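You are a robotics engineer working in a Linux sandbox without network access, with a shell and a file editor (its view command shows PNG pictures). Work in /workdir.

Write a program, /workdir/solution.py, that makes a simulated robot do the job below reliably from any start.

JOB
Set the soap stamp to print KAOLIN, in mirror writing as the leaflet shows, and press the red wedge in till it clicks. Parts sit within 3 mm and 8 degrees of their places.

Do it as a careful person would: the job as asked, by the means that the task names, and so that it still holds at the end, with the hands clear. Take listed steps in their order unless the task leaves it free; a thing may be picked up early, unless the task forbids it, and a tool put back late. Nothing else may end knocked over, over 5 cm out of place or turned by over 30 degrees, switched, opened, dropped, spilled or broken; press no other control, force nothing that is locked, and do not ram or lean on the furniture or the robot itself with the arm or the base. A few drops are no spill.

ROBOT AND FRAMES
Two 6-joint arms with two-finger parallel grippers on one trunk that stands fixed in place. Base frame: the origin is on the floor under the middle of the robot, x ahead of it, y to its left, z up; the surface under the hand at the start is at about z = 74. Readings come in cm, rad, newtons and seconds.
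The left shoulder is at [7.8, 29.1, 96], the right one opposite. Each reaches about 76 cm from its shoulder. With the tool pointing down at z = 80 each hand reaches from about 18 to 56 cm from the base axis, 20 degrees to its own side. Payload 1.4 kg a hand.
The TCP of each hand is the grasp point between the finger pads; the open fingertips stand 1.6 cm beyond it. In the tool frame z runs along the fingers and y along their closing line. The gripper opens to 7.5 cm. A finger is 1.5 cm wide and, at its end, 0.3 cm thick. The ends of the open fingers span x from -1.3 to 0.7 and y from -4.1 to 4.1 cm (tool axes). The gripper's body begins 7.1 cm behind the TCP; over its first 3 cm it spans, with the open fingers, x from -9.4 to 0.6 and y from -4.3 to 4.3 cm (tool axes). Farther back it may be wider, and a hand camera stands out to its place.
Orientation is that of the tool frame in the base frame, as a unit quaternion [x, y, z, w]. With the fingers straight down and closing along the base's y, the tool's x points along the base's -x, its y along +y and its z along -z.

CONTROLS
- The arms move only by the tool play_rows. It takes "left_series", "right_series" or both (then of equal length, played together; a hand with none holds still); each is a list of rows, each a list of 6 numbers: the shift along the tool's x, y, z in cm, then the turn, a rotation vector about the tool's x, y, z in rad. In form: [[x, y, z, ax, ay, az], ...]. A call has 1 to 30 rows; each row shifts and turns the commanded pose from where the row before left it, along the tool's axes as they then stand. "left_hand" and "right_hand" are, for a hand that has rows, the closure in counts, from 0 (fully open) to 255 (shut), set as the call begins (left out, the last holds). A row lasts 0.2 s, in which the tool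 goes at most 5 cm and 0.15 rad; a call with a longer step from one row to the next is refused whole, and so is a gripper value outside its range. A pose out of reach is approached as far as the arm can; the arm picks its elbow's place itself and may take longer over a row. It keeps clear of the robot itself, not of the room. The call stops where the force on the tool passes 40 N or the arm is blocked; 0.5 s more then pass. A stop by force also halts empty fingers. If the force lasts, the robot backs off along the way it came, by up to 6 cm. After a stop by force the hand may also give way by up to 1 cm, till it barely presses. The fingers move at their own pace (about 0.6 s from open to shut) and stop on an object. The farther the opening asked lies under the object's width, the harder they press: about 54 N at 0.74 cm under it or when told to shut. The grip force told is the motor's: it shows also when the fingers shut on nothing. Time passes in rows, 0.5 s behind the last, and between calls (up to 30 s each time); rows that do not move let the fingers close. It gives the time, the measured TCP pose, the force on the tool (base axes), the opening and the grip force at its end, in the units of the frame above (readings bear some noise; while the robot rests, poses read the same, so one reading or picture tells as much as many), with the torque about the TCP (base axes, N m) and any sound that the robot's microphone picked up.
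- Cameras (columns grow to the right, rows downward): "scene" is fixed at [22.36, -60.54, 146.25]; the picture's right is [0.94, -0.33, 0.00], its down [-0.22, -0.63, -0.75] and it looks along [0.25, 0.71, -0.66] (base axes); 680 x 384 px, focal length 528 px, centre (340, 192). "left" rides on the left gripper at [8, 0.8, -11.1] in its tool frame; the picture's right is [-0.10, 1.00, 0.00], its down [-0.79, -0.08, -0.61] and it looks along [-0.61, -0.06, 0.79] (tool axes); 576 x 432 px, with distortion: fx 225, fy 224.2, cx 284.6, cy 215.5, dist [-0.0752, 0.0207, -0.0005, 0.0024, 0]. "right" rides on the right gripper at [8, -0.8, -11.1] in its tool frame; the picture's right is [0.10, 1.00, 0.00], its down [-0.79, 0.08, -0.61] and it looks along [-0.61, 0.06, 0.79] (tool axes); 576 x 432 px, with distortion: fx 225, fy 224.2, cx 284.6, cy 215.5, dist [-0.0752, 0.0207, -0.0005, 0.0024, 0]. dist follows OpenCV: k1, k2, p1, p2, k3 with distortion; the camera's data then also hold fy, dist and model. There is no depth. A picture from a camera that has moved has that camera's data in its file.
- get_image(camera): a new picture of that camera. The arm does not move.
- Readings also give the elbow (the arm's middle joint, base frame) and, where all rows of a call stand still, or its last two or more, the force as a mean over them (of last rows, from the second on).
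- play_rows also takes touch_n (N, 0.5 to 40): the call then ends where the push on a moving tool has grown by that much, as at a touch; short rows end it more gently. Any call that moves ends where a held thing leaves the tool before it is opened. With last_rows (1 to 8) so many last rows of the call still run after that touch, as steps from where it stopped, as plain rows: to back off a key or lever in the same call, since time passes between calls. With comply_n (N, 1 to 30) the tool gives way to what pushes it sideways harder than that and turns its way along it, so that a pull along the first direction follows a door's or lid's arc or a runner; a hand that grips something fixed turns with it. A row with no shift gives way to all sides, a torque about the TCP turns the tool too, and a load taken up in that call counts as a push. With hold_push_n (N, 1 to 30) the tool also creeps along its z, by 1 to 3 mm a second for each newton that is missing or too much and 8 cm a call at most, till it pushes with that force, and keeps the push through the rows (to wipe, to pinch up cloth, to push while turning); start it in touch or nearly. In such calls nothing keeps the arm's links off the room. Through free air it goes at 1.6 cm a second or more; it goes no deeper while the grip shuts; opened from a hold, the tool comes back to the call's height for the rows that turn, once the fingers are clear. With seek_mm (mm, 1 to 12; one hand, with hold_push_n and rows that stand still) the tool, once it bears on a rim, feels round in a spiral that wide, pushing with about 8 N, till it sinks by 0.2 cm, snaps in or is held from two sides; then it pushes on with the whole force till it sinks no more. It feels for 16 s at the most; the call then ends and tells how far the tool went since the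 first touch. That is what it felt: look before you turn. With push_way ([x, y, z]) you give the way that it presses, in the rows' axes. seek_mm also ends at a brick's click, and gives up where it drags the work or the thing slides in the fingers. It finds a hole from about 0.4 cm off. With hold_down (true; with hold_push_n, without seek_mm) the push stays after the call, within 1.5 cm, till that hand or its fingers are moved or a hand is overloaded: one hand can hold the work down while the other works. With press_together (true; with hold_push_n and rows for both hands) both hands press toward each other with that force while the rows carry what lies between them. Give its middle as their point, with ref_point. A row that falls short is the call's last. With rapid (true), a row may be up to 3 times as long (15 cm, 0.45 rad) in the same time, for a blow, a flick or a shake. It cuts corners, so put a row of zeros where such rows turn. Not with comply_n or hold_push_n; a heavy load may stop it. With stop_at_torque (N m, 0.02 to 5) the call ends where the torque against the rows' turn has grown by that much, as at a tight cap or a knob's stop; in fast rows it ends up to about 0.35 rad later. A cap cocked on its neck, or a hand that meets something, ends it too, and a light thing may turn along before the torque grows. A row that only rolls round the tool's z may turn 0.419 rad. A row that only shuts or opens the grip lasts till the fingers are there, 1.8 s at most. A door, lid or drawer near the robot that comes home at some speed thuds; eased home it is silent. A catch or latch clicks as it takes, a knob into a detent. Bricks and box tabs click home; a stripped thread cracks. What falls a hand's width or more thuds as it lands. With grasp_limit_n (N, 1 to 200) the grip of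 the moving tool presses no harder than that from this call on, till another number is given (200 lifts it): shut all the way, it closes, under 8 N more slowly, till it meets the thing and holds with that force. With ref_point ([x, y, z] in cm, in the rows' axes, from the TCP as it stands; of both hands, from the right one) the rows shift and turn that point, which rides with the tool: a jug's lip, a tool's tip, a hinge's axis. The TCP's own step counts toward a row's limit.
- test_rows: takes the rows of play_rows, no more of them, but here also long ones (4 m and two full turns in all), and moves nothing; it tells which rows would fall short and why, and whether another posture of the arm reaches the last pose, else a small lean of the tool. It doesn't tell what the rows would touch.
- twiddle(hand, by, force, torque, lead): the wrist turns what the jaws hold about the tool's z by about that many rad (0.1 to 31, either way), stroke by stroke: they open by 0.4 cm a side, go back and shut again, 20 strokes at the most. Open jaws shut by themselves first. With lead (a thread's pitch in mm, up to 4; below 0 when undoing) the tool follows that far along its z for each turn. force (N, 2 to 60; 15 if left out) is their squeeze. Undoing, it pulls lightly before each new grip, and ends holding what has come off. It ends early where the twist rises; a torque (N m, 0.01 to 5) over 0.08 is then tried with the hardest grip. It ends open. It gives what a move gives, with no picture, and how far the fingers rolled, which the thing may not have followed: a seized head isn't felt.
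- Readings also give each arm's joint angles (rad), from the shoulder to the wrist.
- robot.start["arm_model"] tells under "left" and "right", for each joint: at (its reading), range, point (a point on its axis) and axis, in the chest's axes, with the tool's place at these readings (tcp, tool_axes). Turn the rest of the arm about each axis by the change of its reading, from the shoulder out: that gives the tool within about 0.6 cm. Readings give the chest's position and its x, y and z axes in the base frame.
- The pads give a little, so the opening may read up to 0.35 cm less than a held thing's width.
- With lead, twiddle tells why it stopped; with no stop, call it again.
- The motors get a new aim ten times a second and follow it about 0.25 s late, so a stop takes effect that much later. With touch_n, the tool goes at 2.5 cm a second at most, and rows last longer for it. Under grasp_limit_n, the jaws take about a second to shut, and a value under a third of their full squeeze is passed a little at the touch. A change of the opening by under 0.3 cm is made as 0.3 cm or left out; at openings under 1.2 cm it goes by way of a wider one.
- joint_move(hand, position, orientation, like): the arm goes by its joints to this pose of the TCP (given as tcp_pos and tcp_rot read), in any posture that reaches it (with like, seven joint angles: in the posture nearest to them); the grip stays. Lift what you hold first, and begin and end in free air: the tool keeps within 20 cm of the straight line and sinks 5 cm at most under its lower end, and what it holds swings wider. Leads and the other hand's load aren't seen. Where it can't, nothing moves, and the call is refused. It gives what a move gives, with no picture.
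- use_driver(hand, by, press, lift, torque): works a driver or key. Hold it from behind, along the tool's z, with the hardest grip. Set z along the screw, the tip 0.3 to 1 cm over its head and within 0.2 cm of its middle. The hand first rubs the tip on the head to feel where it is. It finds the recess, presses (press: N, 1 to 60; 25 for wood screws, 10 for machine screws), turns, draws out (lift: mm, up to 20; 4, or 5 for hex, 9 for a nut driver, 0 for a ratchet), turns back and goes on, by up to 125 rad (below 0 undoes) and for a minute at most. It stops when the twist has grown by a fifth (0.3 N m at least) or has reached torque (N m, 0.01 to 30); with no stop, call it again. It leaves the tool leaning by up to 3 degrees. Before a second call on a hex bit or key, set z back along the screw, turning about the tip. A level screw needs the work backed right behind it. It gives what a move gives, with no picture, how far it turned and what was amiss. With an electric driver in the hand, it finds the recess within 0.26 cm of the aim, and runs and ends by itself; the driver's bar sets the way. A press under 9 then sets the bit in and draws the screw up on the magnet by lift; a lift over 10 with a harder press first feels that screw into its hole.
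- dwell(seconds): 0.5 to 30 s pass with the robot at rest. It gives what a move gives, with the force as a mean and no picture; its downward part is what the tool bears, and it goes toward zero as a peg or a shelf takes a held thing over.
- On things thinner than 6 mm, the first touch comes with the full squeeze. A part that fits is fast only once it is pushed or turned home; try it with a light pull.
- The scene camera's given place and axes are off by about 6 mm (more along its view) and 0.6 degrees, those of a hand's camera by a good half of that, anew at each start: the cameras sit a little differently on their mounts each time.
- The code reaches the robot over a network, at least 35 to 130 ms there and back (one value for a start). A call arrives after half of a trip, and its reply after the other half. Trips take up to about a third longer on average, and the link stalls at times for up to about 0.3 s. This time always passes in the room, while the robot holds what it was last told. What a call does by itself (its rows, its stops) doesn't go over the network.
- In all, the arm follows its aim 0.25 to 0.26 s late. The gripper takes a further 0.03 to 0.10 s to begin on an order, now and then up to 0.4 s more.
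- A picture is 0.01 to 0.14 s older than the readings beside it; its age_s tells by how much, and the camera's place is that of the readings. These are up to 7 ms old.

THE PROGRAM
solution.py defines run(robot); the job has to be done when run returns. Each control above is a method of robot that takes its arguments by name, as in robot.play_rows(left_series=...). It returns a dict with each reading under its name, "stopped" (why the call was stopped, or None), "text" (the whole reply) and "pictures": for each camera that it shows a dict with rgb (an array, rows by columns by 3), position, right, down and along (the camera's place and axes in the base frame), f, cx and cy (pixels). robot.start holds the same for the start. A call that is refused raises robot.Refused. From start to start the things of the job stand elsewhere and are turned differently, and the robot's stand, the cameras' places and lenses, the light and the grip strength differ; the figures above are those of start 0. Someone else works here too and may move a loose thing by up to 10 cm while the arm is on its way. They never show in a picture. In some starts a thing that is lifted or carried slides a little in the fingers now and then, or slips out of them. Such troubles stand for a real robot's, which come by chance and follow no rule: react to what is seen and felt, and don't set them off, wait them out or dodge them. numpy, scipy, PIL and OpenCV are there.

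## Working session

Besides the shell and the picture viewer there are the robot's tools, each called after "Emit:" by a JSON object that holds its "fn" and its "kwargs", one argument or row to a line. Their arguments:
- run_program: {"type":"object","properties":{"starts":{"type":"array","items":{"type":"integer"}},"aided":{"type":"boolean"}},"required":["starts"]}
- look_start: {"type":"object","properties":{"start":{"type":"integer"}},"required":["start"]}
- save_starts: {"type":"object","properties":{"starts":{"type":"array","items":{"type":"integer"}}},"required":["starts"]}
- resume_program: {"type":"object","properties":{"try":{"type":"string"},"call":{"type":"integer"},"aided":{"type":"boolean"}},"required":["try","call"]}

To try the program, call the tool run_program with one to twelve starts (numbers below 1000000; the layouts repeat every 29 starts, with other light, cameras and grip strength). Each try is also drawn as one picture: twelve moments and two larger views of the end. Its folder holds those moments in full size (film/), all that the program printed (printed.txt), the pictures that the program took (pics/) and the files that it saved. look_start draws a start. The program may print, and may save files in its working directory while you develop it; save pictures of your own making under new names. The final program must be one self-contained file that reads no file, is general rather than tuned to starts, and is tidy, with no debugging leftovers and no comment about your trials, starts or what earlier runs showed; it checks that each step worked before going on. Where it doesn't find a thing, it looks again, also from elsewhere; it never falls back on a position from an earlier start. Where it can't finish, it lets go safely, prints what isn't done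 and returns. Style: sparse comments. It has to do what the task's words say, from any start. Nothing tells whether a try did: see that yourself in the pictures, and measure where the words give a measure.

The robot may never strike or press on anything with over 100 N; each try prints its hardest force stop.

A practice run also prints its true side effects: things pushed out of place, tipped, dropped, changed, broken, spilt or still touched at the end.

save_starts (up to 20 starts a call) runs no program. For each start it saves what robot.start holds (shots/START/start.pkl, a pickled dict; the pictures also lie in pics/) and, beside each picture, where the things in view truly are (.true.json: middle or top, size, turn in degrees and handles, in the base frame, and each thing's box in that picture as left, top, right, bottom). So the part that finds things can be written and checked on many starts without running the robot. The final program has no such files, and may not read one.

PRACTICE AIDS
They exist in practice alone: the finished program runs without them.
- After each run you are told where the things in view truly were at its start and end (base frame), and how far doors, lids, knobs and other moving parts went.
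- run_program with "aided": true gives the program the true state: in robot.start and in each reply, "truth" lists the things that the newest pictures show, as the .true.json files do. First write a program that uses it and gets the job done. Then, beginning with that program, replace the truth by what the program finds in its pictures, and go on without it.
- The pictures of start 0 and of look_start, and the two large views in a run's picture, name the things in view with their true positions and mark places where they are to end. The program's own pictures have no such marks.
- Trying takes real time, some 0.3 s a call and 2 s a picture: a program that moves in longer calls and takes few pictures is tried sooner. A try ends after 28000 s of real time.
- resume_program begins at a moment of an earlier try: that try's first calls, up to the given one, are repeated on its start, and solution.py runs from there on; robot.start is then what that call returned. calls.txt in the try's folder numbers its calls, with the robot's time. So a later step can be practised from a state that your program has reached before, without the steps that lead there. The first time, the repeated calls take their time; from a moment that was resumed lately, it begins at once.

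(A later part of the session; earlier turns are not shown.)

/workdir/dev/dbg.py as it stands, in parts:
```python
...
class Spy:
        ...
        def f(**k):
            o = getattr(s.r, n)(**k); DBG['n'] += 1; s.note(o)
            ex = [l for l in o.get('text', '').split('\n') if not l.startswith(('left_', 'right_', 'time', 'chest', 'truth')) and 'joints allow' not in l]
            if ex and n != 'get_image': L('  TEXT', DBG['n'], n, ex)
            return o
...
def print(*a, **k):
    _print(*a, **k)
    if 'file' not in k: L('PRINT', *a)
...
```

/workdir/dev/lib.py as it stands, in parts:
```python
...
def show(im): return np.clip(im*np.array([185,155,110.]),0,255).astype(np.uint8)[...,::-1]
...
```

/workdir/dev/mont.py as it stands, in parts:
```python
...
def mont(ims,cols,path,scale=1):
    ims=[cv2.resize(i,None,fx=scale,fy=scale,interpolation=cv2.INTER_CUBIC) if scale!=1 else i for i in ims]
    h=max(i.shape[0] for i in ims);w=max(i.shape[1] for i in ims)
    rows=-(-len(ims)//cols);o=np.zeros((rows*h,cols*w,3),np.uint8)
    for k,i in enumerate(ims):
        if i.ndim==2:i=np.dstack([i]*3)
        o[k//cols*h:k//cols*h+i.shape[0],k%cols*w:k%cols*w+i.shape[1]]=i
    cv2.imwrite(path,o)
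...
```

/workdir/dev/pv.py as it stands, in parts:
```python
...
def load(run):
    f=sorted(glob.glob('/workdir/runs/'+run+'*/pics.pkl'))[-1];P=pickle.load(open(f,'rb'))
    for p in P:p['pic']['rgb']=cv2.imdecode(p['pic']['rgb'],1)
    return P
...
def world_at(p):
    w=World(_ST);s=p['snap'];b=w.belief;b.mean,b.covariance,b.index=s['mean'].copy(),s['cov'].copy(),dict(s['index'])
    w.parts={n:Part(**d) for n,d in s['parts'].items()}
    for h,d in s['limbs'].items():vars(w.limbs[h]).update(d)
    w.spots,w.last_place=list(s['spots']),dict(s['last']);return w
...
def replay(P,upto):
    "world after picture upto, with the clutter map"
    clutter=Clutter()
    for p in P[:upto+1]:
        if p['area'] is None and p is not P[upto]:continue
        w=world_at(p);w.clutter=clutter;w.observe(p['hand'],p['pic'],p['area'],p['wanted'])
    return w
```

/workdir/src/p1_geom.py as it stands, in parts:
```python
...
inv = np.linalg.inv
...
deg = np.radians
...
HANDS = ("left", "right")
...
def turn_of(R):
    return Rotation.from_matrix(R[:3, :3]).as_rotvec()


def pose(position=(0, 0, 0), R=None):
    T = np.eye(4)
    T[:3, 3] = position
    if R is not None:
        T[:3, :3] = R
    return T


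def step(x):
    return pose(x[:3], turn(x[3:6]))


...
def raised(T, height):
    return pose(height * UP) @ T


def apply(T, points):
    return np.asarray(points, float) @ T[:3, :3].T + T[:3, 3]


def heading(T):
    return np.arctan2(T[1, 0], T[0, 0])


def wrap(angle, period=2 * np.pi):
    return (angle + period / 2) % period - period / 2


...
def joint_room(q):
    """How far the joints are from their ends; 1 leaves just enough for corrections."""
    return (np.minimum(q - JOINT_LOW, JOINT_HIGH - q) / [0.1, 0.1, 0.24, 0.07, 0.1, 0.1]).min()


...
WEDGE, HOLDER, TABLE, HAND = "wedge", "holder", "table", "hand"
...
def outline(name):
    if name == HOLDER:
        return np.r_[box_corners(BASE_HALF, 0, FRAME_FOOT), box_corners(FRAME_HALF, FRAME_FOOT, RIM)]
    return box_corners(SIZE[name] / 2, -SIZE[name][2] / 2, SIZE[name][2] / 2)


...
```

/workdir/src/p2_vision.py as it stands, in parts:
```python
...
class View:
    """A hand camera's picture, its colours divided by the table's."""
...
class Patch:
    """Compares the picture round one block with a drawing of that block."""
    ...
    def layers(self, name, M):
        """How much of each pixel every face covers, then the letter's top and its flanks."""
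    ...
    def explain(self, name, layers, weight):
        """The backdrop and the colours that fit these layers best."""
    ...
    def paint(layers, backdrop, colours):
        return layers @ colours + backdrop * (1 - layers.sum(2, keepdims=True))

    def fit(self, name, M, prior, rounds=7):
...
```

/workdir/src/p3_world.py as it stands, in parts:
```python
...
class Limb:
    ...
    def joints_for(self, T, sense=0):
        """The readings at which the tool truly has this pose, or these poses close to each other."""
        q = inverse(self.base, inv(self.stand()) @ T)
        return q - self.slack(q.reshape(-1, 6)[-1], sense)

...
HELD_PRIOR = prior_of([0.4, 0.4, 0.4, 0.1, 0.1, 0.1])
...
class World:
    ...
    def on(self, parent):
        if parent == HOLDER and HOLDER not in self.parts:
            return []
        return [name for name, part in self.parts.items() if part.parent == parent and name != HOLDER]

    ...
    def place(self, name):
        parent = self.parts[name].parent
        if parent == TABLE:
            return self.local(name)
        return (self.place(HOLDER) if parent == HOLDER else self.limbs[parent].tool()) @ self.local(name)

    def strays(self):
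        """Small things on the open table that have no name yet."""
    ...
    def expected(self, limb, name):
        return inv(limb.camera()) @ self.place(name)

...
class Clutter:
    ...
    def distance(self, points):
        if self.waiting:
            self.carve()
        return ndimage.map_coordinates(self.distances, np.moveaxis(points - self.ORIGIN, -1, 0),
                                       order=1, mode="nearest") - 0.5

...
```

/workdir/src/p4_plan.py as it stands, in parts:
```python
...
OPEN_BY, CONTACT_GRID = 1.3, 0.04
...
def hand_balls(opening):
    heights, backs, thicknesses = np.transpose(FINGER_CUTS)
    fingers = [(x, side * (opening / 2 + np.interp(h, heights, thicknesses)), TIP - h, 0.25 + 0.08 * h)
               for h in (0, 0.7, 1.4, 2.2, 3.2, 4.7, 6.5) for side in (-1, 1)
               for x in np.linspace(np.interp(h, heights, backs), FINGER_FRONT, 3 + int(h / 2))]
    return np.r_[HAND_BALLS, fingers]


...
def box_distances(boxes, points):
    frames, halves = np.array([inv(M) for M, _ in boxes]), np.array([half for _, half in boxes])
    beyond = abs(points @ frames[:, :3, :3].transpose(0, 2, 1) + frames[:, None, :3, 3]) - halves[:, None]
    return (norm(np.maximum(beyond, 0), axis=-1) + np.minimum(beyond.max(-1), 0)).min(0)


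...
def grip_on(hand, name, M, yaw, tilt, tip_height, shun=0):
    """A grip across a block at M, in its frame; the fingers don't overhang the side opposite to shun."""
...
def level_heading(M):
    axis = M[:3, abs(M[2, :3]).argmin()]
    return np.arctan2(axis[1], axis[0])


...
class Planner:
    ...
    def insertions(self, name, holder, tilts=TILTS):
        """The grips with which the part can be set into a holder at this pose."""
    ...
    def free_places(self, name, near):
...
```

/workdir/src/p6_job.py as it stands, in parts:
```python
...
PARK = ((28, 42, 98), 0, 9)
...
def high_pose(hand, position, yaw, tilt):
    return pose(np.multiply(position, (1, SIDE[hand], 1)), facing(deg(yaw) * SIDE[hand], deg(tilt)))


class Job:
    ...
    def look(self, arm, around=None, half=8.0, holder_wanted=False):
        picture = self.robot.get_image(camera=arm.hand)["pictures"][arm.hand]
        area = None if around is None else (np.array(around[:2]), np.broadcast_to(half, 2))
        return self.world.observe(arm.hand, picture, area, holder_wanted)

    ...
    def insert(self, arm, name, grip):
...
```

```bash
cd /workdir && cat dev/dbg.py dev/pv.py dev/ed.py dev/sm.py dev/x6.py dev/mk.sh; ls; ls -d */022* 2>/dev/null
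```

```text
# ---- debugging harness
import pickle, time, traceback
np.set_printoptions(precision=2, suppress=True, linewidth=200)
LOGF = open('log.txt', 'w')
DBG = dict(truth={}, pics=[], n=0, t=0)
def L(*a):
    print('%5.0f' % DBG['t'], *a, file=LOGF, flush=True)
def short(n): return 'wedge' if 'wedge' in n else 'holder' if n == 'stamp holder' else n.split()[1].upper() if n.startswith('letter') else None
def wrapm(cls, name, before=None, after=None):
    f = getattr(cls, name)
    def g(self, *a, **k):
        if before: before(self, *a, **k)
        r = f(self, *a, **k)
        if after: after(self, r, *a, **k)
        return r
    setattr(cls, name, g)
class Spy:
    def __init__(s, r): s.r = r; s.start = r.start; s.Refused = r.Refused; s.note(r.start)
    def note(s, o):
        DBG['t'] = o.get('time_s', DBG['t'])
        for t in o.get('truth') or []:
            if short(t['name']): DBG['truth'][short(t['name'])] = t
    def __getattr__(s, n):
        def f(**k):
            o = getattr(s.r, n)(**k); DBG['n'] += 1; s.note(o)
            ex = [l for l in o.get('text', '').split('\n') if not l.startswith(('left_', 'right_', 'time', 'chest', 'truth')) and 'joints allow' not in l]
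            if ex and n != 'get_image': L('  TEXT', DBG['n'], n, ex)
            return o
        return f
def trel(name):
    t, h = DBG['truth'].get(name), DBG['truth'].get(HOLDER)
    if not t or not h or name not in ORDER: return ''
    H = pose((*h['centre'][:2], 74)) @ spin(deg(h['yaw']))
    return 'TRUE %s yaw %.0f tilt %s' % (apply(inv(H), t['centre']) - slot(name)[:3, 3], (t['yaw'] - h['yaw'] + 90) % 180 - 90, t['tilt'])
def _snap(w, *a, **k):
    DBG['snap'] = dict(mean=w.belief.mean.copy(), cov=w.belief.covariance.astype(np.float64), index=dict(w.belief.index), parts={n: dict(vars(p)) for n, p in w.parts.items()},
        limbs={h: {k: v for k, v in vars(l).items() if k != 'belief'} for h, l in w.limbs.items()}, spots=list(w.spots), last=dict(w.last_place))
def _obs(w, r, hand, picture, area=None, holder_wanted=False):
    k = len(DBG['pics']); limb = w.limbs[hand]
    exp = {n: w.expected(limb, n) for n in w.on(TABLE) + w.on(HOLDER) + w.on(hand) + [HOLDER] * (HOLDER in w.parts)}
    DBG['pics'].append(dict(hand=hand, pic={**picture, 'rgb': cv2.imencode('.png', picture['rgb'])[1]}, exp=exp, parents={n: p.parent for n, p in w.parts.items()}, opening=limb.opening, sense=limb.sense, area=area, wanted=holder_wanted, lens=limb.lens(), camera=limb.camera(), truth=dict(DBG['truth']), call=DBG['n'], snap=DBG['snap']))
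    s = ''
    for n in w.on(hand):
        s += ' grip %s' % (w.belief[n] * [1, 1, 1, 57, 57, 57])[[0, 2, 4]]
        if HOLDER in r and n in ORDER:
            R = inv(w.place(HOLDER) @ slot(n)) @ w.place(n); R = flipped_like(n, R, np.eye(4))
            s += ' rel %s %s %s' % (R[:3, 3], np.degrees(turn_of(R)).round(), trel(n))
    L('  pic', k, hand[0], ''.join(sorted(n[0] for n in r)), ' '.join(DBG.pop('w', [])), s)
wrapm(World, 'observe', before=_snap, after=_obs)
def _w(w, r, limb, name, fit):
    if not r or name == HOLDER or w.parts[name].parent != TABLE or fit.cost > .15: DBG.setdefault('w', []).append('%s:%.2f%s' % (name[0], fit.cost, '' if r else '!'))
wrapm(World, 'weigh', after=_w)
def _tr(w, r, limb, name, *a):
    L('  track', name, bool(r), ' '.join(DBG.pop('w', [])), *((w.belief[name][:3], trel(name)) if name in w.on(HOLDER) else ()))
wrapm(World, 'track', after=_tr)
def _err(a): return (forward(a.limb.base, a.limb.joints) - forward(a.limb.base, a.goal))[:3, 3]
wrapm(Arm, 'approach', after=lambda a, r, *x, **k: L('  approach', _err(a), 'bias', (a.bias * 1e3).round().astype(int)))
wrapm(Arm, 'line', after=lambda a, r, A, B, *x: L('  line', (B - A)[:3, 3].round(1), 'err', _err(a), 'F', a.reply[a.hand + '_wrist_force']))
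wrapm(Arm, 'squeeze', after=lambda a, r, *x: L('  squeeze', a.limb.opening, a.reply[a.hand + '_grasp_force']))
wrapm(Arm, 'press', after=lambda a, r, f: L('  press', f, r, a.limb.tool()[:3, 3], a.reply[a.hand + '_wrist_force'], trel(WEDGE)))
def _mv(p, r, name):
    g = r[0]
    if g:
        T = p.world.place(name) @ g.tool
        L('PLAN', name, 'call', DBG['n'], 'straight' if r[1] else 'stage %s up %.1f>%.1f' % (g.goal[:2, 3], p.world.place(name)[2, 2], g.goal[2, 2]), g.hand, 'tilt %.0f' % np.degrees(np.arctan2(-T[2, 0], -T[2, 2])), 'merit %.1f' % g.merit, 'at', T[:2, 3], 'q', p.world.limbs[g.hand].joints_for(T))
wrapm(Planner, 'next_move', after=_mv)
wrapm(Job, 'inspect', before=lambda j, xy, *a, **k: L(' inspect', xy, a))
def _fall(w, r, name, xy, sightings):
    t = DBG['truth'].get(name, {})
    L('  FALLEN', name, r, *((w.place(name)[:3, 3], 'z', w.place(name)[:3, 2], 'x', w.place(name)[:3, 0]) if r else ()), 'TRUE', t.get('centre'), t.get('yaw'), t.get('tilt'))
    DBG['pics'][-1]['fallen'] = (name, xy, len(sightings))
wrapm(World, 'see_fallen', after=_fall)
_print = print
def print(*a, **k):
    _print(*a, **k)
    if 'file' not in k: L('PRINT', *a)
_run = run
def run(robot):
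    t = time.process_time()
    try:
        _run(Spy(robot))
    except Exception:
        print(traceback.format_exc()[-900:])
    pickle.dump(DBG['pics'], open('pics.pkl', 'wb'))
    print('calls', DBG['n'], 'pics', len(DBG['pics']), 'time', DBG['t'], 'cpu %.0f' % (time.process_time() - t))
from lib import *
def load(run):
    f=sorted(glob.glob('/workdir/runs/'+run+'*/pics.pkl'))[-1];P=pickle.load(open(f,'rb'))
    for p in P:p['pic']['rgb']=cv2.imdecode(p['pic']['rgb'],1)
    return P
def draw(p,k,crop=None,z=1):
    v=View(p['pic']);im=cv2.resize(p['pic']['rgb'][...,::-1],None,fx=z,fy=z,interpolation=cv2.INTER_CUBIC)
    for n,M in p['exp'].items():
        c=apply(M,outline(n))
        if c[:,2].min()<2:continue
        for u in (v.project(c)+.5)*z-.5:cv2.circle(im,tuple(np.round(np.clip(u,-9999,9999)).astype(int)),1,(0,255,0),-1)
    if crop:im=im[crop[1]*z:crop[3]*z,crop[0]*z:crop[2]*z].copy()
    cv2.putText(im,str(k),(3,20),0,.7,(255,255,0),2);return im
_ST=pickle.load(open('/workdir/shots/0/start.pkl','rb'))
def world_at(p):
    w=World(_ST);s=p['snap'];b=w.belief;b.mean,b.covariance,b.index=s['mean'].copy(),s['cov'].copy(),dict(s['index'])
    w.parts={n:Part(**d) for n,d in s['parts'].items()}
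    for h,d in s['limbs'].items():vars(w.limbs[h]).update(d)
    w.spots,w.last_place=list(s['spots']),dict(s['last']);return w
def loud(least=0):
    up=Belief.update
    def upd(s,keys,residual,noise,*a,**k):
        i=np.concatenate([s.index[key] for key in keys]);mean=s.mean[i]
        def at(x):s.mean[i]=x;return residual()
        H,r=jacobian(at,mean),at(mean);S=H@s.covariance[np.ix_(i,i)]@H.T+noise;c=r@np.linalg.solve(S,r)
        if c>least:print('   ',[k for k in keys if isinstance(k,str)],'chi %.0f'%c,r,'sd',np.sqrt(np.diag(S)))
        return up(s,keys,residual,noise,*a,**k)
    Belief.update=upd
def redo(p):
    w=world_at(p);return w,w.observe(p['hand'],p['pic'],p['area'],p['wanted'])
if __name__=='__main__':
    P=load(sys.argv[1]);ks=eval(sys.argv[2]);full=len(sys.argv)>3
    mont([draw(P[k],k) if full else draw(P[k],k,(185,90,385,270),2) for k in ks],min(len(ks),3 if full else 4),'tmp/a.png',.8)
def replay(P,upto):
    "world after picture upto, with the clutter map"
    clutter=Clutter()
    for p in P[:upto+1]:
        if p['area'] is None and p is not P[upto]:continue
        w=world_at(p);w.clutter=clutter;w.observe(p['hand'],p['pic'],p['area'],p['wanted'])
    return w
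def sub(f,a,b,n=1):
    f='/workdir/src/'+[x for x in __import__('os').listdir('/workdir/src') if x.startswith(f)][0];s=open(f).read()
    assert s.count(a)>=1,('missing',f,a[:60]);assert n!=1 or s.count(a)==1,('many',a[:60]);open(f,'w').write(s.replace(a,b))
def between(f,a,b,new):
    f='/workdir/src/'+[x for x in __import__('os').listdir('/workdir/src') if x.startswith(f)][0];s=open(f).read()
    assert s.count(a)==1,('start',s.count(a),a);i=s.index(a);j=s.index(b,i+1) if b else len(s);open(f,'w').write(s[:i]+new+s[j:])
import sys,glob,re
for d in sorted(glob.glob('/workdir/runs/'+sys.argv[1]+'*'),key=lambda d:int(d.split('start')[1])):
    L=open(d+'/log.txt').read().split('\n');o=[];last=''
    for i,l in enumerate(L):
        if 'PLAN' in l:
            w=l.split();o.append('%s%s%s%s'%(w[2][0],'>' if 'straight' in l else '~' if 'up 1.0' in l else '^',re.search('(left|right)',l)[0][0],re.search(r'tilt (\S+)',l)[1]))
        if 'FALLEN' in l:o.append('F'+l.split()[3][0])
        if 'left the tool' in l and 'TEXT' in l:o.append('[SLIP after '+L[i-1].split()[1]+' '+re.search(r'row \d+',l)[0]+']')
        elif 'PRINT' in l and 'left the tool' not in l:o.append('{%s:%s}'%(l.split()[0],l.split('PRINT')[1].replace('Setback: the ','').strip()[:34]))
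        if ' press ' in l:o.append('P'+l.split()[2]+l.split()[3][0])
    print(d.split('start')[1],' '.join(o))
from pv import *
P=load(sys.argv[1]);o=[]
for i,p in enumerate(P):
    held=[n for n,q in p['parents'].items() if q==p['hand']]
    if not held:continue
    n=held[0];v=View(p['pic']);M=p['exp'][n];T=inv(p['lens'])
    pt=Patch(v,n,M,margin=12,mask=np.zeros_like(v.hidden));f=pt.fit(n,M,HELD_PRIOR,10)
    A,B=inv(T)@M,inv(T)@f.pose@step(f.offset)
    print(i,n,'%.2f'%f.cost,(B-A)[:3,3].round(2),np.degrees(turn_of(B@inv(A))).round(1),np.sqrt(np.diag(inv(f.information))))
    if i in eval(sys.argv[2]):
        L=pt.layers(n,f.pose);b,c,u=pt.explain(n,L,pt.open);im=np.hstack([pt.image,pt.paint(L,b,c)])
        o.append(cv2.resize(show(im*1.3),(480,300),interpolation=cv2.INTER_CUBIC))
if o:mont(o,3,'tmp/a.png')
#!/bin/bash
# usage: mk.sh extra-files...   builds solution.py from src + extras
cd /workdir; cat src/p*.py "$@" > solution.py
dev
pics
runs
shots
solution.py
src
start0
tmp
runs/022_start1
runs/022_start10
runs/022_start2
runs/022_start4
runs/022_start5
runs/022_start7
runs/022_start8
runs/022_start9
```

```bash
cd /workdir && python3 dev/sm.py 022; grep -n -B8 "doesn't sit" runs/022_start2/log.txt | head -60 | cut -c1-220
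```

```text
1 N~r38 {66:N isn't where it was} {75:N can't be gripped} {75:N can't be gripped} {75:N can't be gripped} {75:N can't be gripped} {75:N can't be gripped} {75:N can't be gripped} {75:N can't be gripped} {75:N can't be gripped} {75:N can't be gripped} {75:not set N} {82:calls 31 pics 12 time 82.2 cpu 19}
2 N>l20 I>l10 L>l20 O~r20 O>r20 {259:O doesn't sit right in the fingers} O>r20 {304:O doesn't sit right in the fingers} O>r20 {357:O doesn't sit right in the fingers} O>r20 {400:O doesn't sit right in the fingers} O>r20 {446:O doesn't sit right in the fingers} O>r20 {494:O doesn't sit right in the fingers} O>r10 {544:O doesn't sit right in the fingers} O>r20 {602:O doesn't sit right in the fingers} O>r20 {645:O doesn't sit right in the fingers} O>r10 {690:O doesn't sit right in the fingers} {690:not set O} {720:calls 326 pics 81 time 719.8 cpu 3}
4 N>l10 I~r20 I~r20 I~r20 I>r38 {251:I doesn't sit right in the fingers} I>r38 {303:I doesn't sit right in the fingers} I>r38 {356:I doesn't sit right in the fingers} I>r44 {415:I doesn't sit right in the fingers} I>r38 {475:I doesn't sit right in the fingers} I>r38 {526:I doesn't sit right in the fingers} I>r44 {579:I doesn't sit right in the fingers} I~r20 I>r38 {680:I doesn't sit right in the fingers} I>r44 {735:I doesn't sit right in the fingers} I>r44 {792:I doesn't sit right in the fingers} {792:not set I} {818:calls 335 pics 79 time 818.0 cpu 5}
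5 N~l30 N>l10 I>l-12 L>l20 O>l20 {301:O doesn't sit right in the fingers} O>l20 {360:O doesn't sit right in the fingers} O>l20 {409:O doesn't sit right in the fingers} O>l10 A~r20 A~r10 [SLIP after squeeze row 9] A~r30 {583:A can't be gripped} {583:A can't be gripped} {583:A can't be gripped} {583:A can't be gripped} {583:A can't be gripped} {583:A can't be gripped} {583:A can't be gripped} {583:A can't be gripped} {583:A can't be gripped} {583:not set A} {595:calls 260 pics 68 time 595.1 cpu 3}
7 N>l20 I>l20 L~l38 L>l20 O~l38 O>l10 A>l10 K>l10 w>l10 P12F P20F P26F P30T {451:calls 214 pics 57 time 450.7 cpu 3}
8 N>l20 {59:N has moved} N>l10 I~l44 I>l20 L>l20 {240:L doesn't sit right in the fingers} L>l-0 O~r10 O>r20 A~l38 A>l10 K>l10 {536:K doesn't sit right in the fingers} K>l10 {587:K doesn't sit right in the fingers} K>l20 {663:K doesn't sit right in the fingers} K>l-0 w~l44 w>l10 {814:wedge doesn't sit right in the fin} w>l10 {861:wedge doesn't sit right in the fin} w>l20 {900:wedge isn't where it was} w>l-0 P12F P20F P26F P30F P12F P20F P26F P30F P12F P20F P26F P30F P12F P20F P26F P30F P12F P20F P26F P30F P12F P20F P26F P30F P12F P20F P26F P30F P12F P20F P26F P30F P12F P20F P26F P30F P12F P20F P26F P30F P12F P20F P26F P30F P12F P20F P26F P30F P12F P20F P26F P30F P12F P20F P26F P30F P12F P20F P26F P30F P12F P20F P26F P30F P12F P20F P26F P30F P12F P20F P26F P30F P12F P20F P26F P30F P12F P20F P26F P30F P12F P20F P26F P30F P12F P20F P26F P30F P12F P20F P26F P30F P12F P20F P26F P30F {1852:calls 973 pics 204 time 1851.6 cpu}
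9 N>l10 {63:N isn't where it was} N>l10 {116:I can't be gripped} {116:I can't be gripped} {116:I can't be gripped} {116:I can't be gripped} {116:I can't be gripped} {116:I can't be gripped} {116:I can't be gripped} {116:I can't be gripped} {116:I can't be gripped} {116:I can't be gripped} {116:not set I} {122:calls 53 pics 19 time 122.0 cpu 22}
10 N>l10 I>l20 L>l10 {234:O can't be gripped} {234:O can't be gripped} {234:O can't be gripped} {234:O can't be gripped} {234:O can't be gripped} {234:O can't be gripped} {234:O can't be gripped} {234:O can't be gripped} {234:O can't be gripped} {234:O can't be gripped} {234:not set O} {241:calls 109 pics 38 time 240.6 cpu 2}
90-  240   track O True 
91-  242   line [ 0.  0. -2.] err [0.   0.08 0.12] F [0.0, 0.5, 0.6]
92-  243   squeeze 1.95 19.6
93-  246   line [0. 0. 5.] err [-0.19 -0.1  -0.44] F [0.0, -0.9, -2.2]
94-  255   approach [ 0.01 -0.33 -0.31] bias [  1  -5 -10   4  -7  -5]
95-  255   pic 33 r Oh O:0.10 h:0.01  grip [ 0.    0.01 -0.34] rel [ 0.12 -0.18  3.23] [ 0.  0. -0.] TRUE [-0.1  -0.21  3.2 ] yaw 0 tilt 1
96-  259   approach [-0.01 -0.1  -0.  ] bias [ 2 -5 -8  1 -7 -4]
97-  259   pic 34 r h h:0.01  grip [ 0.    0.01 -0.35] rel [ 0.37 -0.1   1.16] [ 0.  0. -0.] TRUE [ 0.1 -0.1  1.1] yaw 0 tilt 1
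98:  259 PRINT Setback: the O doesn't sit right in the fingers
--
110-  287   track O True 
111-  289   line [ 0.  0. -2.] err [-0.05  0.05  0.08] F [0.6, -0.3, 0.8]
112-  291   squeeze 1.95 19.8
113-  294   line [0. 0. 5.] err [-0.06 -0.05 -0.22] F [-0.5, 0.5, -1.5]
114-  300   approach [ 0.04 -0.23 -0.29] bias [ 1 -9 -4  0 -7 -6]
115-  300   pic 38 r Oh O:0.10 h:0.02  grip [-0.04 -0.   -0.47] rel [ 0.28 -0.16  3.34] [ 0. -0. -0.] TRUE [ 0.1 -0.2  3.3] yaw 0 tilt 1
116-  304   approach [-0.03 -0.05 -0.01] bias [ 1 -7 -8  3 -7 -5]
117-  304   pic 39 r h h:0.00  grip [-0.04 -0.   -0.47] rel [ 0.41 -0.09  1.19] [-0. -0. -0.] TRUE [ 0.2 -0.1  1.1] yaw 1 tilt 1
118:  304 PRINT Setback: the O doesn't sit right in the fingers
--
130-  336   track O True 
131-  338   line [ 0.  0. -2.] err [0.09 0.01 0.08] F [0.2, -0.1, 0.3]
132-  340   squeeze 1.96 19.7
133-  342   line [0. 0. 5.] err [-0.01 -0.08 -0.12] F [0.7, -0.5, -1.6]
134-  353   approach [-0.03 -0.39 -0.25] bias [  1  -5 -10   4  -9  -5]
135-  353   pic 43 r Oh O:0.09 h:0.03  grip [-0.06 -0.03 -0.2 ] rel [ 0.17 -0.06  3.4 ] [ 0.  0. -1.] TRUE [-0.1  -0.11  3.4 ] yaw 0 tilt 0
136-  357   approach [ 0.01  0.03 -0.  ] bias [  0  -6  -9   3 -10  -4]
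137-  357   pic 44 r h h:0.01  grip [-0.06 -0.03 -0.2 ] rel [ 0.48 -0.13  1.21] [-0.  0.  0.] TRUE [ 0.2 -0.1  1.2] yaw 1 tilt 0
138:  357 PRINT Setback: the O doesn't sit right in the fingers
--
150-  384   track O True 
151-  386   line [ 0.  0. -2.] err [0.02 0.02 0.14] F [0.4, -0.5, 0.7]
152-  388   squeeze 1.95 19.3
153-  390   line [0. 0. 5.] err [-0.1  -0.09 -0.23] F [-0.1, -2.1, -1.1]
154-  396   approach [ 0.09 -0.2  -0.2 ] bias [ -1  -5  -9   3 -11  -8]
155-  396   pic 48 r Oh O:0.10 h:0.01  grip [-0.05 -0.02 -0.39] rel [ 0.28 -0.16  3.4 ] [ 0.  0. -0.] TRUE [ 0.1 -0.2  3.3] yaw 0 tilt 1
156-  400   approach [ 0.02 -0.07  0.01] bias [  0  -5  -8   1 -10  -6]
157-  400   pic 49 r h h:0.00  grip [-0.05 -0.02 -0.39] rel [ 0.39 -0.11  1.22] [ 0.  0. -0.] TRUE [ 0.2 -0.1  1.1] yaw 0 tilt 1
158:  400 PRINT Setback: the O doesn't sit right in the fingers
--
170-  430   track O True 
171-  432   line [ 0.  0. -2.] err [0.06 0.04 0.05] F [0.3, 0.7, 1.0]
172-  433   squeeze 1.95 19.2
173-  436   line [0. 0. 5.] err [-0.02 -0.03 -0.22] F [-1.2, -0.6, -1.9]
174-  442   approach [-0.1  -0.34 -0.31] bias [ -1  -5 -12   4 -10  -5]
175-  442   pic 53 r Oh O:0.10 h:0.00  grip [-0.05 -0.02 -0.63] rel [ 0.09 -0.03  3.32] [ 0. -0. -0.] TRUE [-0.1  -0.01  3.2 ] yaw 0 tilt 0
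176-  446   approach [0.06 0.04 0.11] bias [ -2  -4 -11   3 -11  -6]
177-  446   pic 54 r h h:0.01  grip [-0.05 -0.02 -0.63] rel [ 0.49 -0.17  1.3 ] [-0.  0. -0.] TRUE [ 0.3 -0.2  1.2] yaw 0 tilt 0
178:  446 PRINT Setback: the O doesn't sit right in the fingers
--
190-  477   track O True 
191-  479   line [ 0.  0. -2.] err [0.03 0.06 0.05] F [0.5, -1.1, 0.3]
192-  480   squeeze 1.95 19.4
193-  483   line [0. 0. 5.] err [-0.06 -0.08 -0.17] F [-1.0, -0.9, -1.9]
194-  490   approach [ 0.07 -0.3  -0.18] bias [ -1  -6  -6   1 -12  -7]
195-  490   pic 58 r Oh O:0.10 h:0.00  grip [-0.04 -0.02 -0.39] rel [ 0.16 -0.12  3.43] [ 0.  0. -1.] TRUE [-0.1  -0.11  3.4 ] yaw 0 tilt 1
196-  494   approach [-0.04 -0.16 -0.15] bias [  0  -6  -8   2 -13  -8]
197-  494   pic 59 r h h:0.00  grip [-0.04 -0.02 -0.4 ] rel [ 0.31 -0.07  1.05] [ 0.  0. -0.] TRUE [ 0.  -0.1  1. ] yaw 0 tilt 1
198:  494 PRINT Setback: the O doesn't sit right in the fingers
--
```

```bash
cd /workdir && cat dev/lib.py dev/mont.py; cat > dev/x6.py <<'E'
from pv import *
o=[]
for run,ks in eval(sys.argv[1]):
  P=load(run)
  for i in ks:
    p=P[i];held=[n for n,q in p['parents'].items() if q==p['hand']]
    n=held[0];v=View(p['pic']);w=world_at(p);limb=w.limbs[p['hand']];M=w.expected(limb,n);T=inv(p['lens'])
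    pt=Patch(v,n,M,16,np.zeros_like(v.hidden),HAND);f=pt.fit(n,M,HELD_PRIOR,10)
    A,B=inv(T)@M,inv(T)@f.pose@step(f.offset)
    print(run,i,n,'%.2f'%f.cost,(B-A)[:3,3].round(2),np.degrees(turn_of(B@inv(A))).round(1),np.sqrt(np.diag(inv(f.information))))
    L=pt.layers(n,f.pose);b,c,u=pt.explain(n,L,pt.open);im=np.hstack([pt.image,pt.paint(L,b,c)])
    o.append(cv2.resize(show(im*1.3),(400,240),interpolation=cv2.INTER_CUBIC))
if o:mont(o,3,'tmp/a.png')
E
for r in 4 5 8; do grep -B1 "doesn't sit" runs/022_start$r/log.txt | grep pic | cut -c1-170; echo; done
```

```text
import glob,pickle,sys,time,json
sys.path.insert(0,'/workdir/dev')
from mont import mont
for _f in sorted(glob.glob('/workdir/src/p*.py')): exec(compile(open(_f).read(),_f,'exec'))
np.set_printoptions(precision=3,suppress=True,linewidth=170)
def short(n): return 'wedge' if 'wedge' in n else 'holder' if n=='stamp holder' else n.split()[1].upper() if n.startswith('letter') else None
def truth_poses(tr):
    o={}
    for t in tr or []:
        n=short(t['name'])
        if n:o[n]=pose([*t['centre'][:2],74 if n=='holder' else 74+SIZE[n][2]/2])@spin(deg(t['yaw']))
    return o
def show(im): return np.clip(im*np.array([185,155,110.]),0,255).astype(np.uint8)[...,::-1]
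def pics(pat):
    for f in sorted(glob.glob('/workdir/runs/'+pat+'/log.pkl')):
        for i,l in enumerate(pickle.load(open(f,'rb'))['pics']):
            if l['cam']!='scene': l['run']=f.split('/')[-2];l['i']=i;yield l
def tcp(st,h): return pose(st[h+'_tcp_pos'],Rotation.from_quat(st[h+'_tcp_rot']).as_matrix())
def starts():
    for k in range(29): yield k,pickle.load(open(f'/workdir/shots/{k}/start.pkl','rb'))
def mask_hand(v,T,w):
    M=inv(v.read_pose)@T
    for s in(-1,1):
        for p in finger_pieces(w,s): v.cover(v.hidden,apply(M,p),4)
    v.hidden[int(v.centre[1])+45:,90:490]=1
import sys,cv2,numpy as np
def mont(ims,cols,path,scale=1):
    ims=[cv2.resize(i,None,fx=scale,fy=scale,interpolation=cv2.INTER_CUBIC) if scale!=1 else i for i in ims]
    h=max(i.shape[0] for i in ims);w=max(i.shape[1] for i in ims)
    rows=-(-len(ims)//cols);o=np.zeros((rows*h,cols*w,3),np.uint8)
    for k,i in enumerate(ims):
        if i.ndim==2:i=np.dstack([i]*3)
        o[k//cols*h:k//cols*h+i.shape[0],k%cols*w:k%cols*w+i.shape[1]]=i
    cv2.imwrite(path,o)
if __name__=='__main__':
    mont([cv2.imread(f) for f in sys.argv[3:]],int(sys.argv[1]),'/workdir/tmp/a.png',float(sys.argv[2]))
  251   pic 28 r h h:0.11  grip [-0.1  -0.03 -2.29] rel [0.49 0.09 1.23] [-0.  0.  0.] TRUE [0.11 0.14 1.1 ] yaw 0 tilt 3
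  303   pic 33 r h h:0.10  grip [-0.1  -0.07 -2.42] rel [ 0.61 -0.11  1.17] [ 0.  0. -0.] TRUE [ 0.15 -0.05  1.1 ] yaw -1 tilt 2
  356   pic 38 r h h:0.12  grip [-0.08 -0.06 -2.16] rel [ 0.49 -0.02  1.28] [-0.  0. -0.] TRUE [0.03 0.03 1.2 ] yaw -1 tilt 2
  415   pic 43 r h h:0.24  grip [-0.12 -0.07 -3.13] rel [ 0.48 -0.19  1.05] [-0.  0.  0.] TRUE [ 0.17 -0.15  0.9 ] yaw 0 tilt 3
  475   pic 48 r h h:0.09  grip [-0.14 -0.04 -3.15] rel [ 0.58 -0.06  1.18] [-0.  0. -0.] TRUE [0.45 0.01 0.9 ] yaw 0 tilt 4
  526   pic 54 r h h:0.10  grip [-0.06 -0.06 -3.61] rel [ 0.63 -0.01  1.23] [ 0. -0. -0.] TRUE [ 0.35 -0.01  1.  ] yaw 0 tilt 4
  579   pic 59 r    grip [-0.07 -0.09 -2.71]
  680   pic 67 r h h:0.08  grip [-0.08 -0.09 -3.59] rel [0.54 0.06 1.17] [0. 0. 0.] TRUE [0.13 0.05 1.  ] yaw -1 tilt 4
  735   pic 72 r    grip [-0.11 -0.1  -2.55]
  792   pic 77 r    grip [-0.1  -0.07 -2.87]

  301   pic 41 l h h:0.00  grip [ 0.02  0.04 -2.42] rel [0.4  0.03 1.22] [ 0. -0. -0.] TRUE [ 0.2 -0.   1.2] yaw -1 tilt 3
  360   pic 46 l h h:0.04  grip [ 0.09  0.05 -0.28] rel [0.36 0.13 1.14] [-0. -0. -0.] TRUE [0.03 0.14 1.3 ] yaw -1 tilt 1
  409   pic 51 l h h:0.02  grip [-0.01  0.   -0.  ] rel [0.35 0.07 1.1 ] [ 0. -0. -0.] TRUE [0.16 0.09 1.2 ] yaw -1 tilt 0

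  240   pic 32 l h h:0.18  grip [-0.04 -0.04 -0.22] rel [0.49 0.   0.99] [ 0. -0. -0.] TRUE [ 0.24 -0.05  1.1 ] yaw 0 tilt 1
  536   pic 65 l h h:0.01  grip [-0.11 -0.03  0.03] rel [0.44 0.04 0.95] [-0. -0. -0.] TRUE [0.4  0.06 0.9 ] yaw 0 tilt 0
  587   pic 72 l h h:0.02  grip [-0.11 -0.04  0.95] rel [ 0.42 -0.02  1.09] [-0. -0. -0.] TRUE [ 0.46 -0.02  1.1 ] yaw 0 tilt 1
  663   pic 79 l h h:0.28  grip [-0.05 -0.04  0.09] rel [ 0.25 -0.05  0.82] [-0.  0.  0.] TRUE [ 0.16 -0.13  0.9 ] yaw 0 tilt 1
  814   pic 94 l h h:0.15  grip [-0.02  0.03  3.14] rel [0.06 0.11 1.17] [ 0.  0. -0.] TRUE [-0.    0.08  1.25] yaw -1 tilt 3
  861   pic 100 l h h:0.00  grip [-0.13 -0.05  0.52] rel [-0.01  0.05  0.95] [ 0.  0. -0.] TRUE [0.06 0.   0.95] yaw -1 tilt 1
```

```bash
cd /workdir && python3 dev/x6.py "[('022_start2',(33,34)),('022_start4',(27,28,59)),('022_start5',(41,)),('022_start8',(32,65,94))]"
```

```text
022_start2 33 O 0.10 [-0.08  0.01  0.14] [-1.1 -0.8 -1.5] [0.008 0.004 0.007 0.005 0.003 0.009]
022_start2 34 O 0.31 [-0.26 -0.02  0.16] [ 1.2 -7.7  2.4] [0.015 0.003 0.014 0.003 0.006 0.006]
022_start4 27 I 0.05 [-0.07 -0.04 -0.09] [ 0.2 -5.2 -0.7] [0.018 0.005 0.008 0.005 0.007 0.009]
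022_start4 28 I 0.28 [ 0.14 -0.06 -0.19] [4.2 0.1 1.6] [0.013 0.006 0.005 0.005 0.006 0.011]
022_start4 59 I 0.27 [-0.08  0.04  0.12] [11.5 -1.7  9. ] [0.018 0.008 0.005 0.006 0.007 0.018]
022_start5 41 O 0.23 [-0.23  0.06  0.27] [-3.7 -5.4  0.7] [0.014 0.004 0.014 0.003 0.006 0.008]
022_start8 32 L 0.29 [ 0.1   0.01 -0.09] [0.6 3.6 0.4] [0.023 0.006 0.017 0.005 0.007 0.007]
022_start8 65 K 0.35 [-0.33 -0.07  0.47] [2.3 0.4 0.9] [0.03  0.007 0.027 0.007 0.006 0.008]
022_start8 94 wedge 0.24 [-0.16 -0.02  0.25] [-3.6  8.8 -2.3] [0.036 0.009 0.023 0.006 0.008 0.009]
```

View /workdir/tmp/a.png

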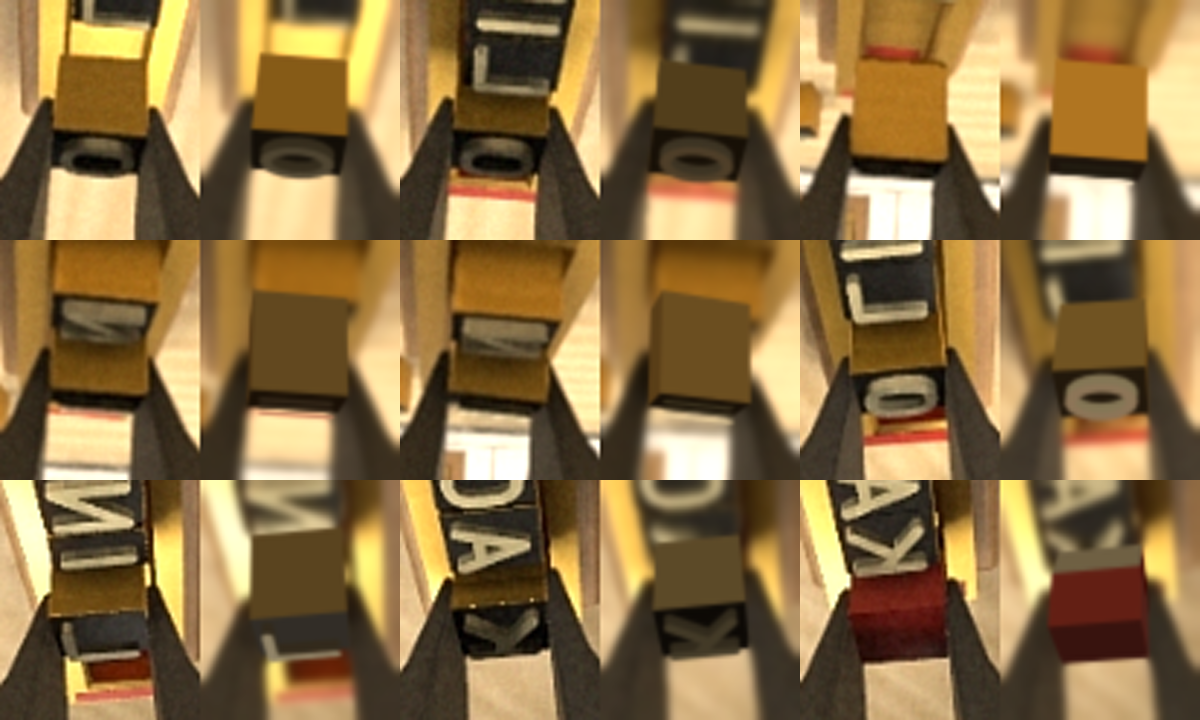

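```bash
cd /workdir && cat > dev/x10.py <<'E'
from pv import *
for run,name in eval(sys.argv[1]):
    P=load(run);w=replay(P,len(P)-1);pl=Planner(w)
    for h,l in w.limbs.items():
        l.joints=l.joints_for(high_pose(h,*PARK));l.read_pose=high_pose(h,*PARK)
    M=w.place(name);H=w.place(HOLDER)
    print(run,name,M[:3,3],np.degrees(heading(M)).round(),'up',M[2,2].round(2),'holder',H[:2,3],np.degrees(heading(H)).round(),'strays',w.strays())
    boxes={h:pl.boxes(h,[name]) for h in HANDS}
    print(' ins',[(g.hand[0],round(g.merit,1)) for g in pl.insertions(name,H)])
    print(' places',pl.free_places(name,M[:2,3]))
    for hand,q in product(HANDS,range(4)):
        s=''
        for tilt in deg([-12,0,10,20,30,38,44,50,56]):
            g=grip_on(hand,name,M,level_heading(M)+q*np.pi/2,tilt,.9);T=M@g.tool;limb=w.limbs[hand]
            poses=np.array([raised(T,h) for h in (6.5,2.5,0)]);room=joint_room(limb.joints_for(poses))
            b=hand_balls(round(g.width+OPEN_BY,1));pts=(b[:,:3]@poses[:,:3,:3].transpose(0,2,1)+poses[:,None,:3,3]).reshape(-1,3);r=np.tile(b[:,3],3)
            s+=' %4.1f/%4.1f/%4.1f |'%(room,(box_distances(boxes[hand],pts)-r).min(),(w.clutter.distance(pts)-np.maximum(r,.6)).min()) if room>-.5 else '      -        |'
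        if '/' in s:print('  ',hand[0],'%4.0f'%np.degrees(wrap(level_heading(M)+q*np.pi/2)),s)
E
python3 dev/x10.py "[('022_start1','N'),('022_start9','I'),('022_start10','O'),('022_start5','A')]"
```

```text
022_start1 N [29.561 -3.3   77.895] -156.0 up 1.0 holder [33.231 -1.649] 24.0 strays [array([ 46. , -22.5]), array([ 54.75, -20.  ])]
 ins [('l', np.float64(3.1)), ('l', np.float64(3.8)), ('l', np.float64(4.0)), ('l', np.float64(4.1)), ('l', np.float64(4.8)), ('l', np.float64(5.0)), ('l', np.float64(4.7)), ('l', np.float64(3.8)), ('r', np.float64(3.1)), ('r', np.float64(3.8)), ('r', np.float64(4.0))]
 places [array([40., -6.]), array([34., -9.]), array([43.,  3.]), array([34.,  6.]), array([ 40., -12.]), array([46., -3.]), array([ 34., -15.]), array([28.,  6.]), array([46., -9.]), array([34., 12.])]
   l -156   5.1/-0.3/12.4 |  4.2/-0.3/10.9 |  3.5/-0.3/10.1 |  2.6/-0.3/ 9.6 |  1.6/-0.3/ 9.2 |  0.7/-0.3/ 9.0 | -0.1/-0.3/ 9.0 |      -        |      -        |
   l  -66   0.5/-0.5/ 8.5 |  3.7/-0.5/ 9.9 |  4.8/-0.4/11.4 |  4.9/-0.4/12.6 |  4.0/-0.4/13.6 |  3.4/-0.4/14.4 |  2.9/-0.4/15.1 |  2.5/-0.5/15.9 |  2.2/-0.5/16.6 |
   l   24   4.2/-0.3/ 9.6 |  4.6/-0.3/10.5 |  4.8/-0.3/11.2 |  5.0/-0.3/12.2 |  5.1/-2.8/13.3 |  4.5/-3.5/14.4 |  4.0/-3.7/14.9 |  3.4/-3.8/15.2 |  2.6/-5.1/15.7 |
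   r  -66   3.3/-0.5/ 8.5 |  2.4/-0.5/ 9.9 |  1.5/-0.4/11.4 |  0.5/-0.4/12.6 |      -        |      -        |      -        |      -        |      -        |
   r   24   4.3/-0.3/ 9.6 |  5.3/-0.3/10.5 |  4.6/-0.3/11.2 |  3.8/-0.3/12.2 |  3.1/-2.8/13.3 |  2.5/-3.5/14.4 |  2.1/-3.7/14.9 |  1.8/-3.8/15.2 |  1.5/-5.1/15.7 |
   r  114   5.2/-0.5/11.3 |  5.0/-0.5/ 9.1 |  4.6/-0.4/ 7.6 |  4.3/-0.4/ 6.4 |  4.0/-0.4/ 5.6 |  3.8/-0.4/ 5.2 |  3.8/-0.4/ 5.0 |  3.7/-0.5/ 5.0 |  3.7/-0.5/ 3.7 |
022_start9 I [61.998  8.663 75.196] 55.0 up 1.0 holder [42.652  5.63 ] -98.0 strays [array([46.  , 12.75]), array([65.5, 35. ]), array([65., 37.]), array([46.5, 45. ])]
 ins [('l', np.float64(2.9)), ('l', np.float64(3.9)), ('l', np.float64(3.9)), ('l', np.float64(3.7)), ('l', np.float64(3.1)), ('l', np.float64(2.4)), ('l', np.float64(1.7)), ('l', np.float64(2.2)), ('l', np.float64(2.9)), ('r', np.float64(3.5)), ('r', np.float64(3.6)), ('r', np.float64(3.0)), ('r', np.float64(2.5))]
 places [array([52.,  9.]), array([40., -6.]), array([52., 15.]), array([55., -3.]), array([37., 15.]), array([ 43., -12.]), array([34.,  9.]), array([52., -9.]), array([34., -3.]), array([46., 24.])]
   l  -35       -        |      -        |      -        |      -        |  1.6/ 0.6/-1.3 |  3.2/ 0.6/-0.4 |  4.0/-0.6/ 0.4 |  4.6/-1.6/ 1.3 |  5.2/-1.7/ 2.1 |
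   r   55       -        |      -        |      -        |      -        |      -        |      -        |      -        |  0.1/-0.3/ 0.1 |  1.9/-1.7/ 0.7 |
022_start10 O [54.73  31.203 75.2  ] 29.0 up 1.0 holder [33.231 -1.649] 24.0 strays [array([ 46. , -22.5]), array([ 54.75, -20.  ])]
 ins [('l', np.float64(3.6)), ('l', np.float64(4.3)), ('l', np.float64(4.5)), ('l', np.float64(4.4)), ('l', np.float64(4.0)), ('l', np.float64(2.7)), ('l', np.float64(1.6)), ('l', np.float64(3.0)), ('l', np.float64(4.2)), ('l', np.float64(4.2)), ('l', np.float64(3.7)), ('r', np.float64(3.6)), ('r', np.float64(4.3)), ('r', np.float64(4.5)), ('r', np.float64(4.4)), ('r', np.float64(4.0)), ('r', np.float64(2.7)), ('r', np.float64(1.5))]
 places [array([52., 30.]), array([43., 18.]), array([43., 24.]), array([43., 12.]), array([43.,  6.]), array([49., 15.]), array([55., 24.]), array([37., 15.]), array([37., 21.]), array([49., 36.])]
   l   29       -        |      -        |  2.4/ 0.6/-2.9 |  3.9/ 0.6/-2.6 |  5.0/ 0.6/-1.9 |  5.3/ 0.6/-1.2 |  4.8/ 0.6/-0.3 |  4.4/-0.1/ 0.6 |  4.1/-1.7/ 1.3 |
   l  119   0.8/ 0.6/-2.4 |  0.2/ 0.6/-3.2 | -0.4/ 0.6/-3.2 |      -        |      -        |      -        |      -        |      -        |      -        |
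   l  -61       -        |  1.3/ 0.6/-2.7 |  2.4/ 0.6/-2.6 |  3.2/ 0.6/-2.6 |  3.8/ 0.6/-2.6 |  4.2/ 0.6/-1.3 |  4.5/ 0.6/-1.2 |  4.7/-0.1/-0.4 |  4.9/-1.7/ 0.3 |
022_start5 A [ 27.971 -42.066  96.446] -90.0 up 0.93 holder [54.919 21.393] 67.0 strays [array([60.25, 24.25]), array([66.686, 36.334])]
 ins [('l', np.float64(3.7)), ('l', np.float64(4.2)), ('l', np.float64(4.4)), ('l', np.float64(4.1)), ('l', np.float64(3.5)), ('l', np.float64(2.9)), ('l', np.float64(2.8)), ('l', np.float64(3.8)), ('l', np.float64(3.8))]
 places [array([ 37., -21.]), array([ 37., -15.]), array([40., -9.]), array([ 31., -21.]), array([ 43., -21.]), array([ 43., -15.]), array([40., -3.]), array([ 31., -15.]), array([34., -9.]), array([34., -3.])]
   r  -90       -        |      -        | -0.2/10.2/10.7 |  0.6/10.2/10.8 |  1.1/10.2/10.7 |  1.3/10.2/10.7 |  1.3/10.2/10.7 |  1.2/10.2/10.6 |  0.9/10.2/10.6 |
   r   -0       -        |      -        |  0.9/ 1.7/10.2 |  3.0/ 0.2/10.3 |  3.7/-0.9/10.4 |  3.2/-1.9/10.5 |  2.8/-4.2/10.3 |  2.5/-6.3/ 9.9 |  2.1/-8.1/ 9.5 |
   r   90   0.1/10.3/ 9.9 |      -        |      -        |      -        |      -        |      -        |      -        |      -        |      -        |
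```

```bash
cd /workdir && sed -i "s#f=sorted(glob.glob('/workdir/runs/'+run+'\*/pics.pkl'))\[-1\]#f=(glob.glob('/workdir/runs/'+run+'/pics.pkl') or sorted(glob.glob('/workdir/runs/'+run+'*/pics.pkl')))[-1]#" dev/pv.py && cat >> dev/pv.py <<'E'
def cmap(w,z=4):
    c=w.clutter;c.distance(np.zeros((1,3)));h=np.where(c.near_parts|(c.heights<2),c.heights,np.maximum(c.heights,c.UNSEEN))
    im=cv2.applyColorMap(np.clip(h*12,0,255).astype(np.uint8),cv2.COLORMAP_JET)[::-1,::-1];im=cv2.resize(im,None,fx=z,fy=z,interpolation=0)
    px=lambda xy:(int((c.SHAPE[1]-1-(xy[1]-c.ORIGIN[1])+.5)*z),int((c.SHAPE[0]-1-(xy[0]-c.ORIGIN[0])+.5)*z))
    for n in w.on(TABLE):cv2.putText(im,n[0],(px(w.place(n)[:2,3])[0]-4,px(w.place(n)[:2,3])[1]+4),0,.4,(255,255,255),1)
    if HOLDER in w.parts:cv2.polylines(im,[np.array([px(p) for p in apply(w.place(HOLDER),outline(HOLDER)[:4])])],True,(255,255,255))
    for s in w.strays():cv2.circle(im,px(s),4,(255,0,255),1)
    return im[:,60:-40]
E
python3 dev/x10.py "[('022_start1','N')]"; cat > tmp/t.py <<'E'
import sys;sys.path.insert(0,'/workdir/dev')
from pv import *
o=[];s=[]
for r in (1,9,10):
    P=load('022_start%d'%r);w=replay(P,len(P)-1);o.append(cmap(w));s.append(cv2.resize(cv2.imread('shots/%d/pics/000_scene.png'%r) if 0 else pickle.load(open('shots/%d/start.pkl'%r,'rb'))['pictures']['scene']['rgb'][...,::-1],(440,248)))
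mont(o+s,3,'tmp/a.png')
E
python3 tmp/t.py; tail -32 runs/022_start5/log.txt | head -22 | cut -c1-200
```

```text
022_start1 N [63.211  0.829 75.2  ] 7.0 up 1.0 holder [31.932  3.525] 71.0 strays [array([64.75, 25.5 ]), array([68.25, 26.25]), array([64.5, 27.5]), array([52.5 , 47.25]), array([48.5, 32. ])]
 ins [('l', np.float64(4.1)), ('l', np.float64(4.8)), ('l', np.float64(5.0)), ('l', np.float64(4.9)), ('l', np.float64(4.5)), ('l', np.float64(4.0)), ('l', np.float64(3.4)), ('r', np.float64(3.1)), ('r', np.float64(3.8)), ('r', np.float64(4.0)), ('r', np.float64(3.9)), ('r', np.float64(3.5)), ('r', np.float64(3.0)), ('r', np.float64(2.3))]
 places [array([40.,  0.]), array([43., -6.]), array([40.,  6.]), array([49.,  9.]), array([37., -6.]), array([55., -6.]), array([ 43., -12.]), array([55.,  9.]), array([46., 15.]), array([40., 15.])]
   l    7       -        |      -        |      -        |      -        |      -        |      -        |  0.8/-0.9/-0.9 |  2.1/-2.5/-0.1 |  2.9/-3.2/ 0.4 |
   r    7       -        |      -        |      -        |      -        |      -        |      -        |  1.3/-0.9/-0.9 |  2.5/-2.5/-0.1 |  3.3/-3.2/ 0.4 |
  530   line [ 0.  0. -2.] err [-0.09  0.03  0.04] F [0.6, -0.1, 1.8]
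  532   squeeze 1.96 20.5
  534   TEXT 236 play_rows ['stopped in row 9 (right hand): the held thing left the tool; the commanded pose is now the measured one']
  534 PRINT Setback: the right arm stopped: stopped in row 9 (right hand): the held thing left the tool; the commanded pose is now the measured one
  538  inspect [39.62 -0.22] (30,)
  544   approach [ 0.1   0.04 -0.11] bias [ -1  -2 -10   8  -3  -4]
  544   pic 64 r AEw  
  544 PLAN A call 243 stage [46.  9.] up 1.0>1.0 right tilt 30 merit 11.7 at [39.33  0.41] q [0.81 0.82 1.57 0.58 0.49 1.09]
  555   approach [-0.18 -0.03  0.03] bias [ -3   3 -18  11  -3  -4]
  555   pic 65 r Ah h:0.07 
  559   approach [ 0.04  0.08 -0.09] bias [ -2  -1 -13   8   0  -3]
  559   pic 66 r h h:0.08 
  559   track A True 
  561   line [ 0.  0. -2.] err [ 0.05 -0.02  0.11] F [1.0, -1.2, 0.5]
  563   squeeze 1.34 22.4
  566   line [0. 0. 5.] err [ 0.01 -0.11  0.24] F [0.1, -0.5, -1.2]
  574   approach [-0.15 -0.1  -0.08] bias [ -3  -2 -10   0  -3  -7]
  574   pic 67 r Ah A:0.07 h:0.00  grip [-0.01 -0.    0.04] rel [-16.15   3.48   2.4 ] [  0.   1. -86.] TRUE [-16.39   3.64   2.3 ] yaw -86 tilt 1
  578   approach [-0.01  0.02  0.02] bias [ -3  -2 -10   0  -4  -7]
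  579   line [ 0.   0.  -1.7] err [0.02 0.13 0.19] F [0.7, -1.0, 0.5]
  583   line [0. 0. 5.] err [0.15 0.17 0.17] F [-1.3, -0.1, -1.7]
  583 PRINT Setback: the A can't be gripped
```

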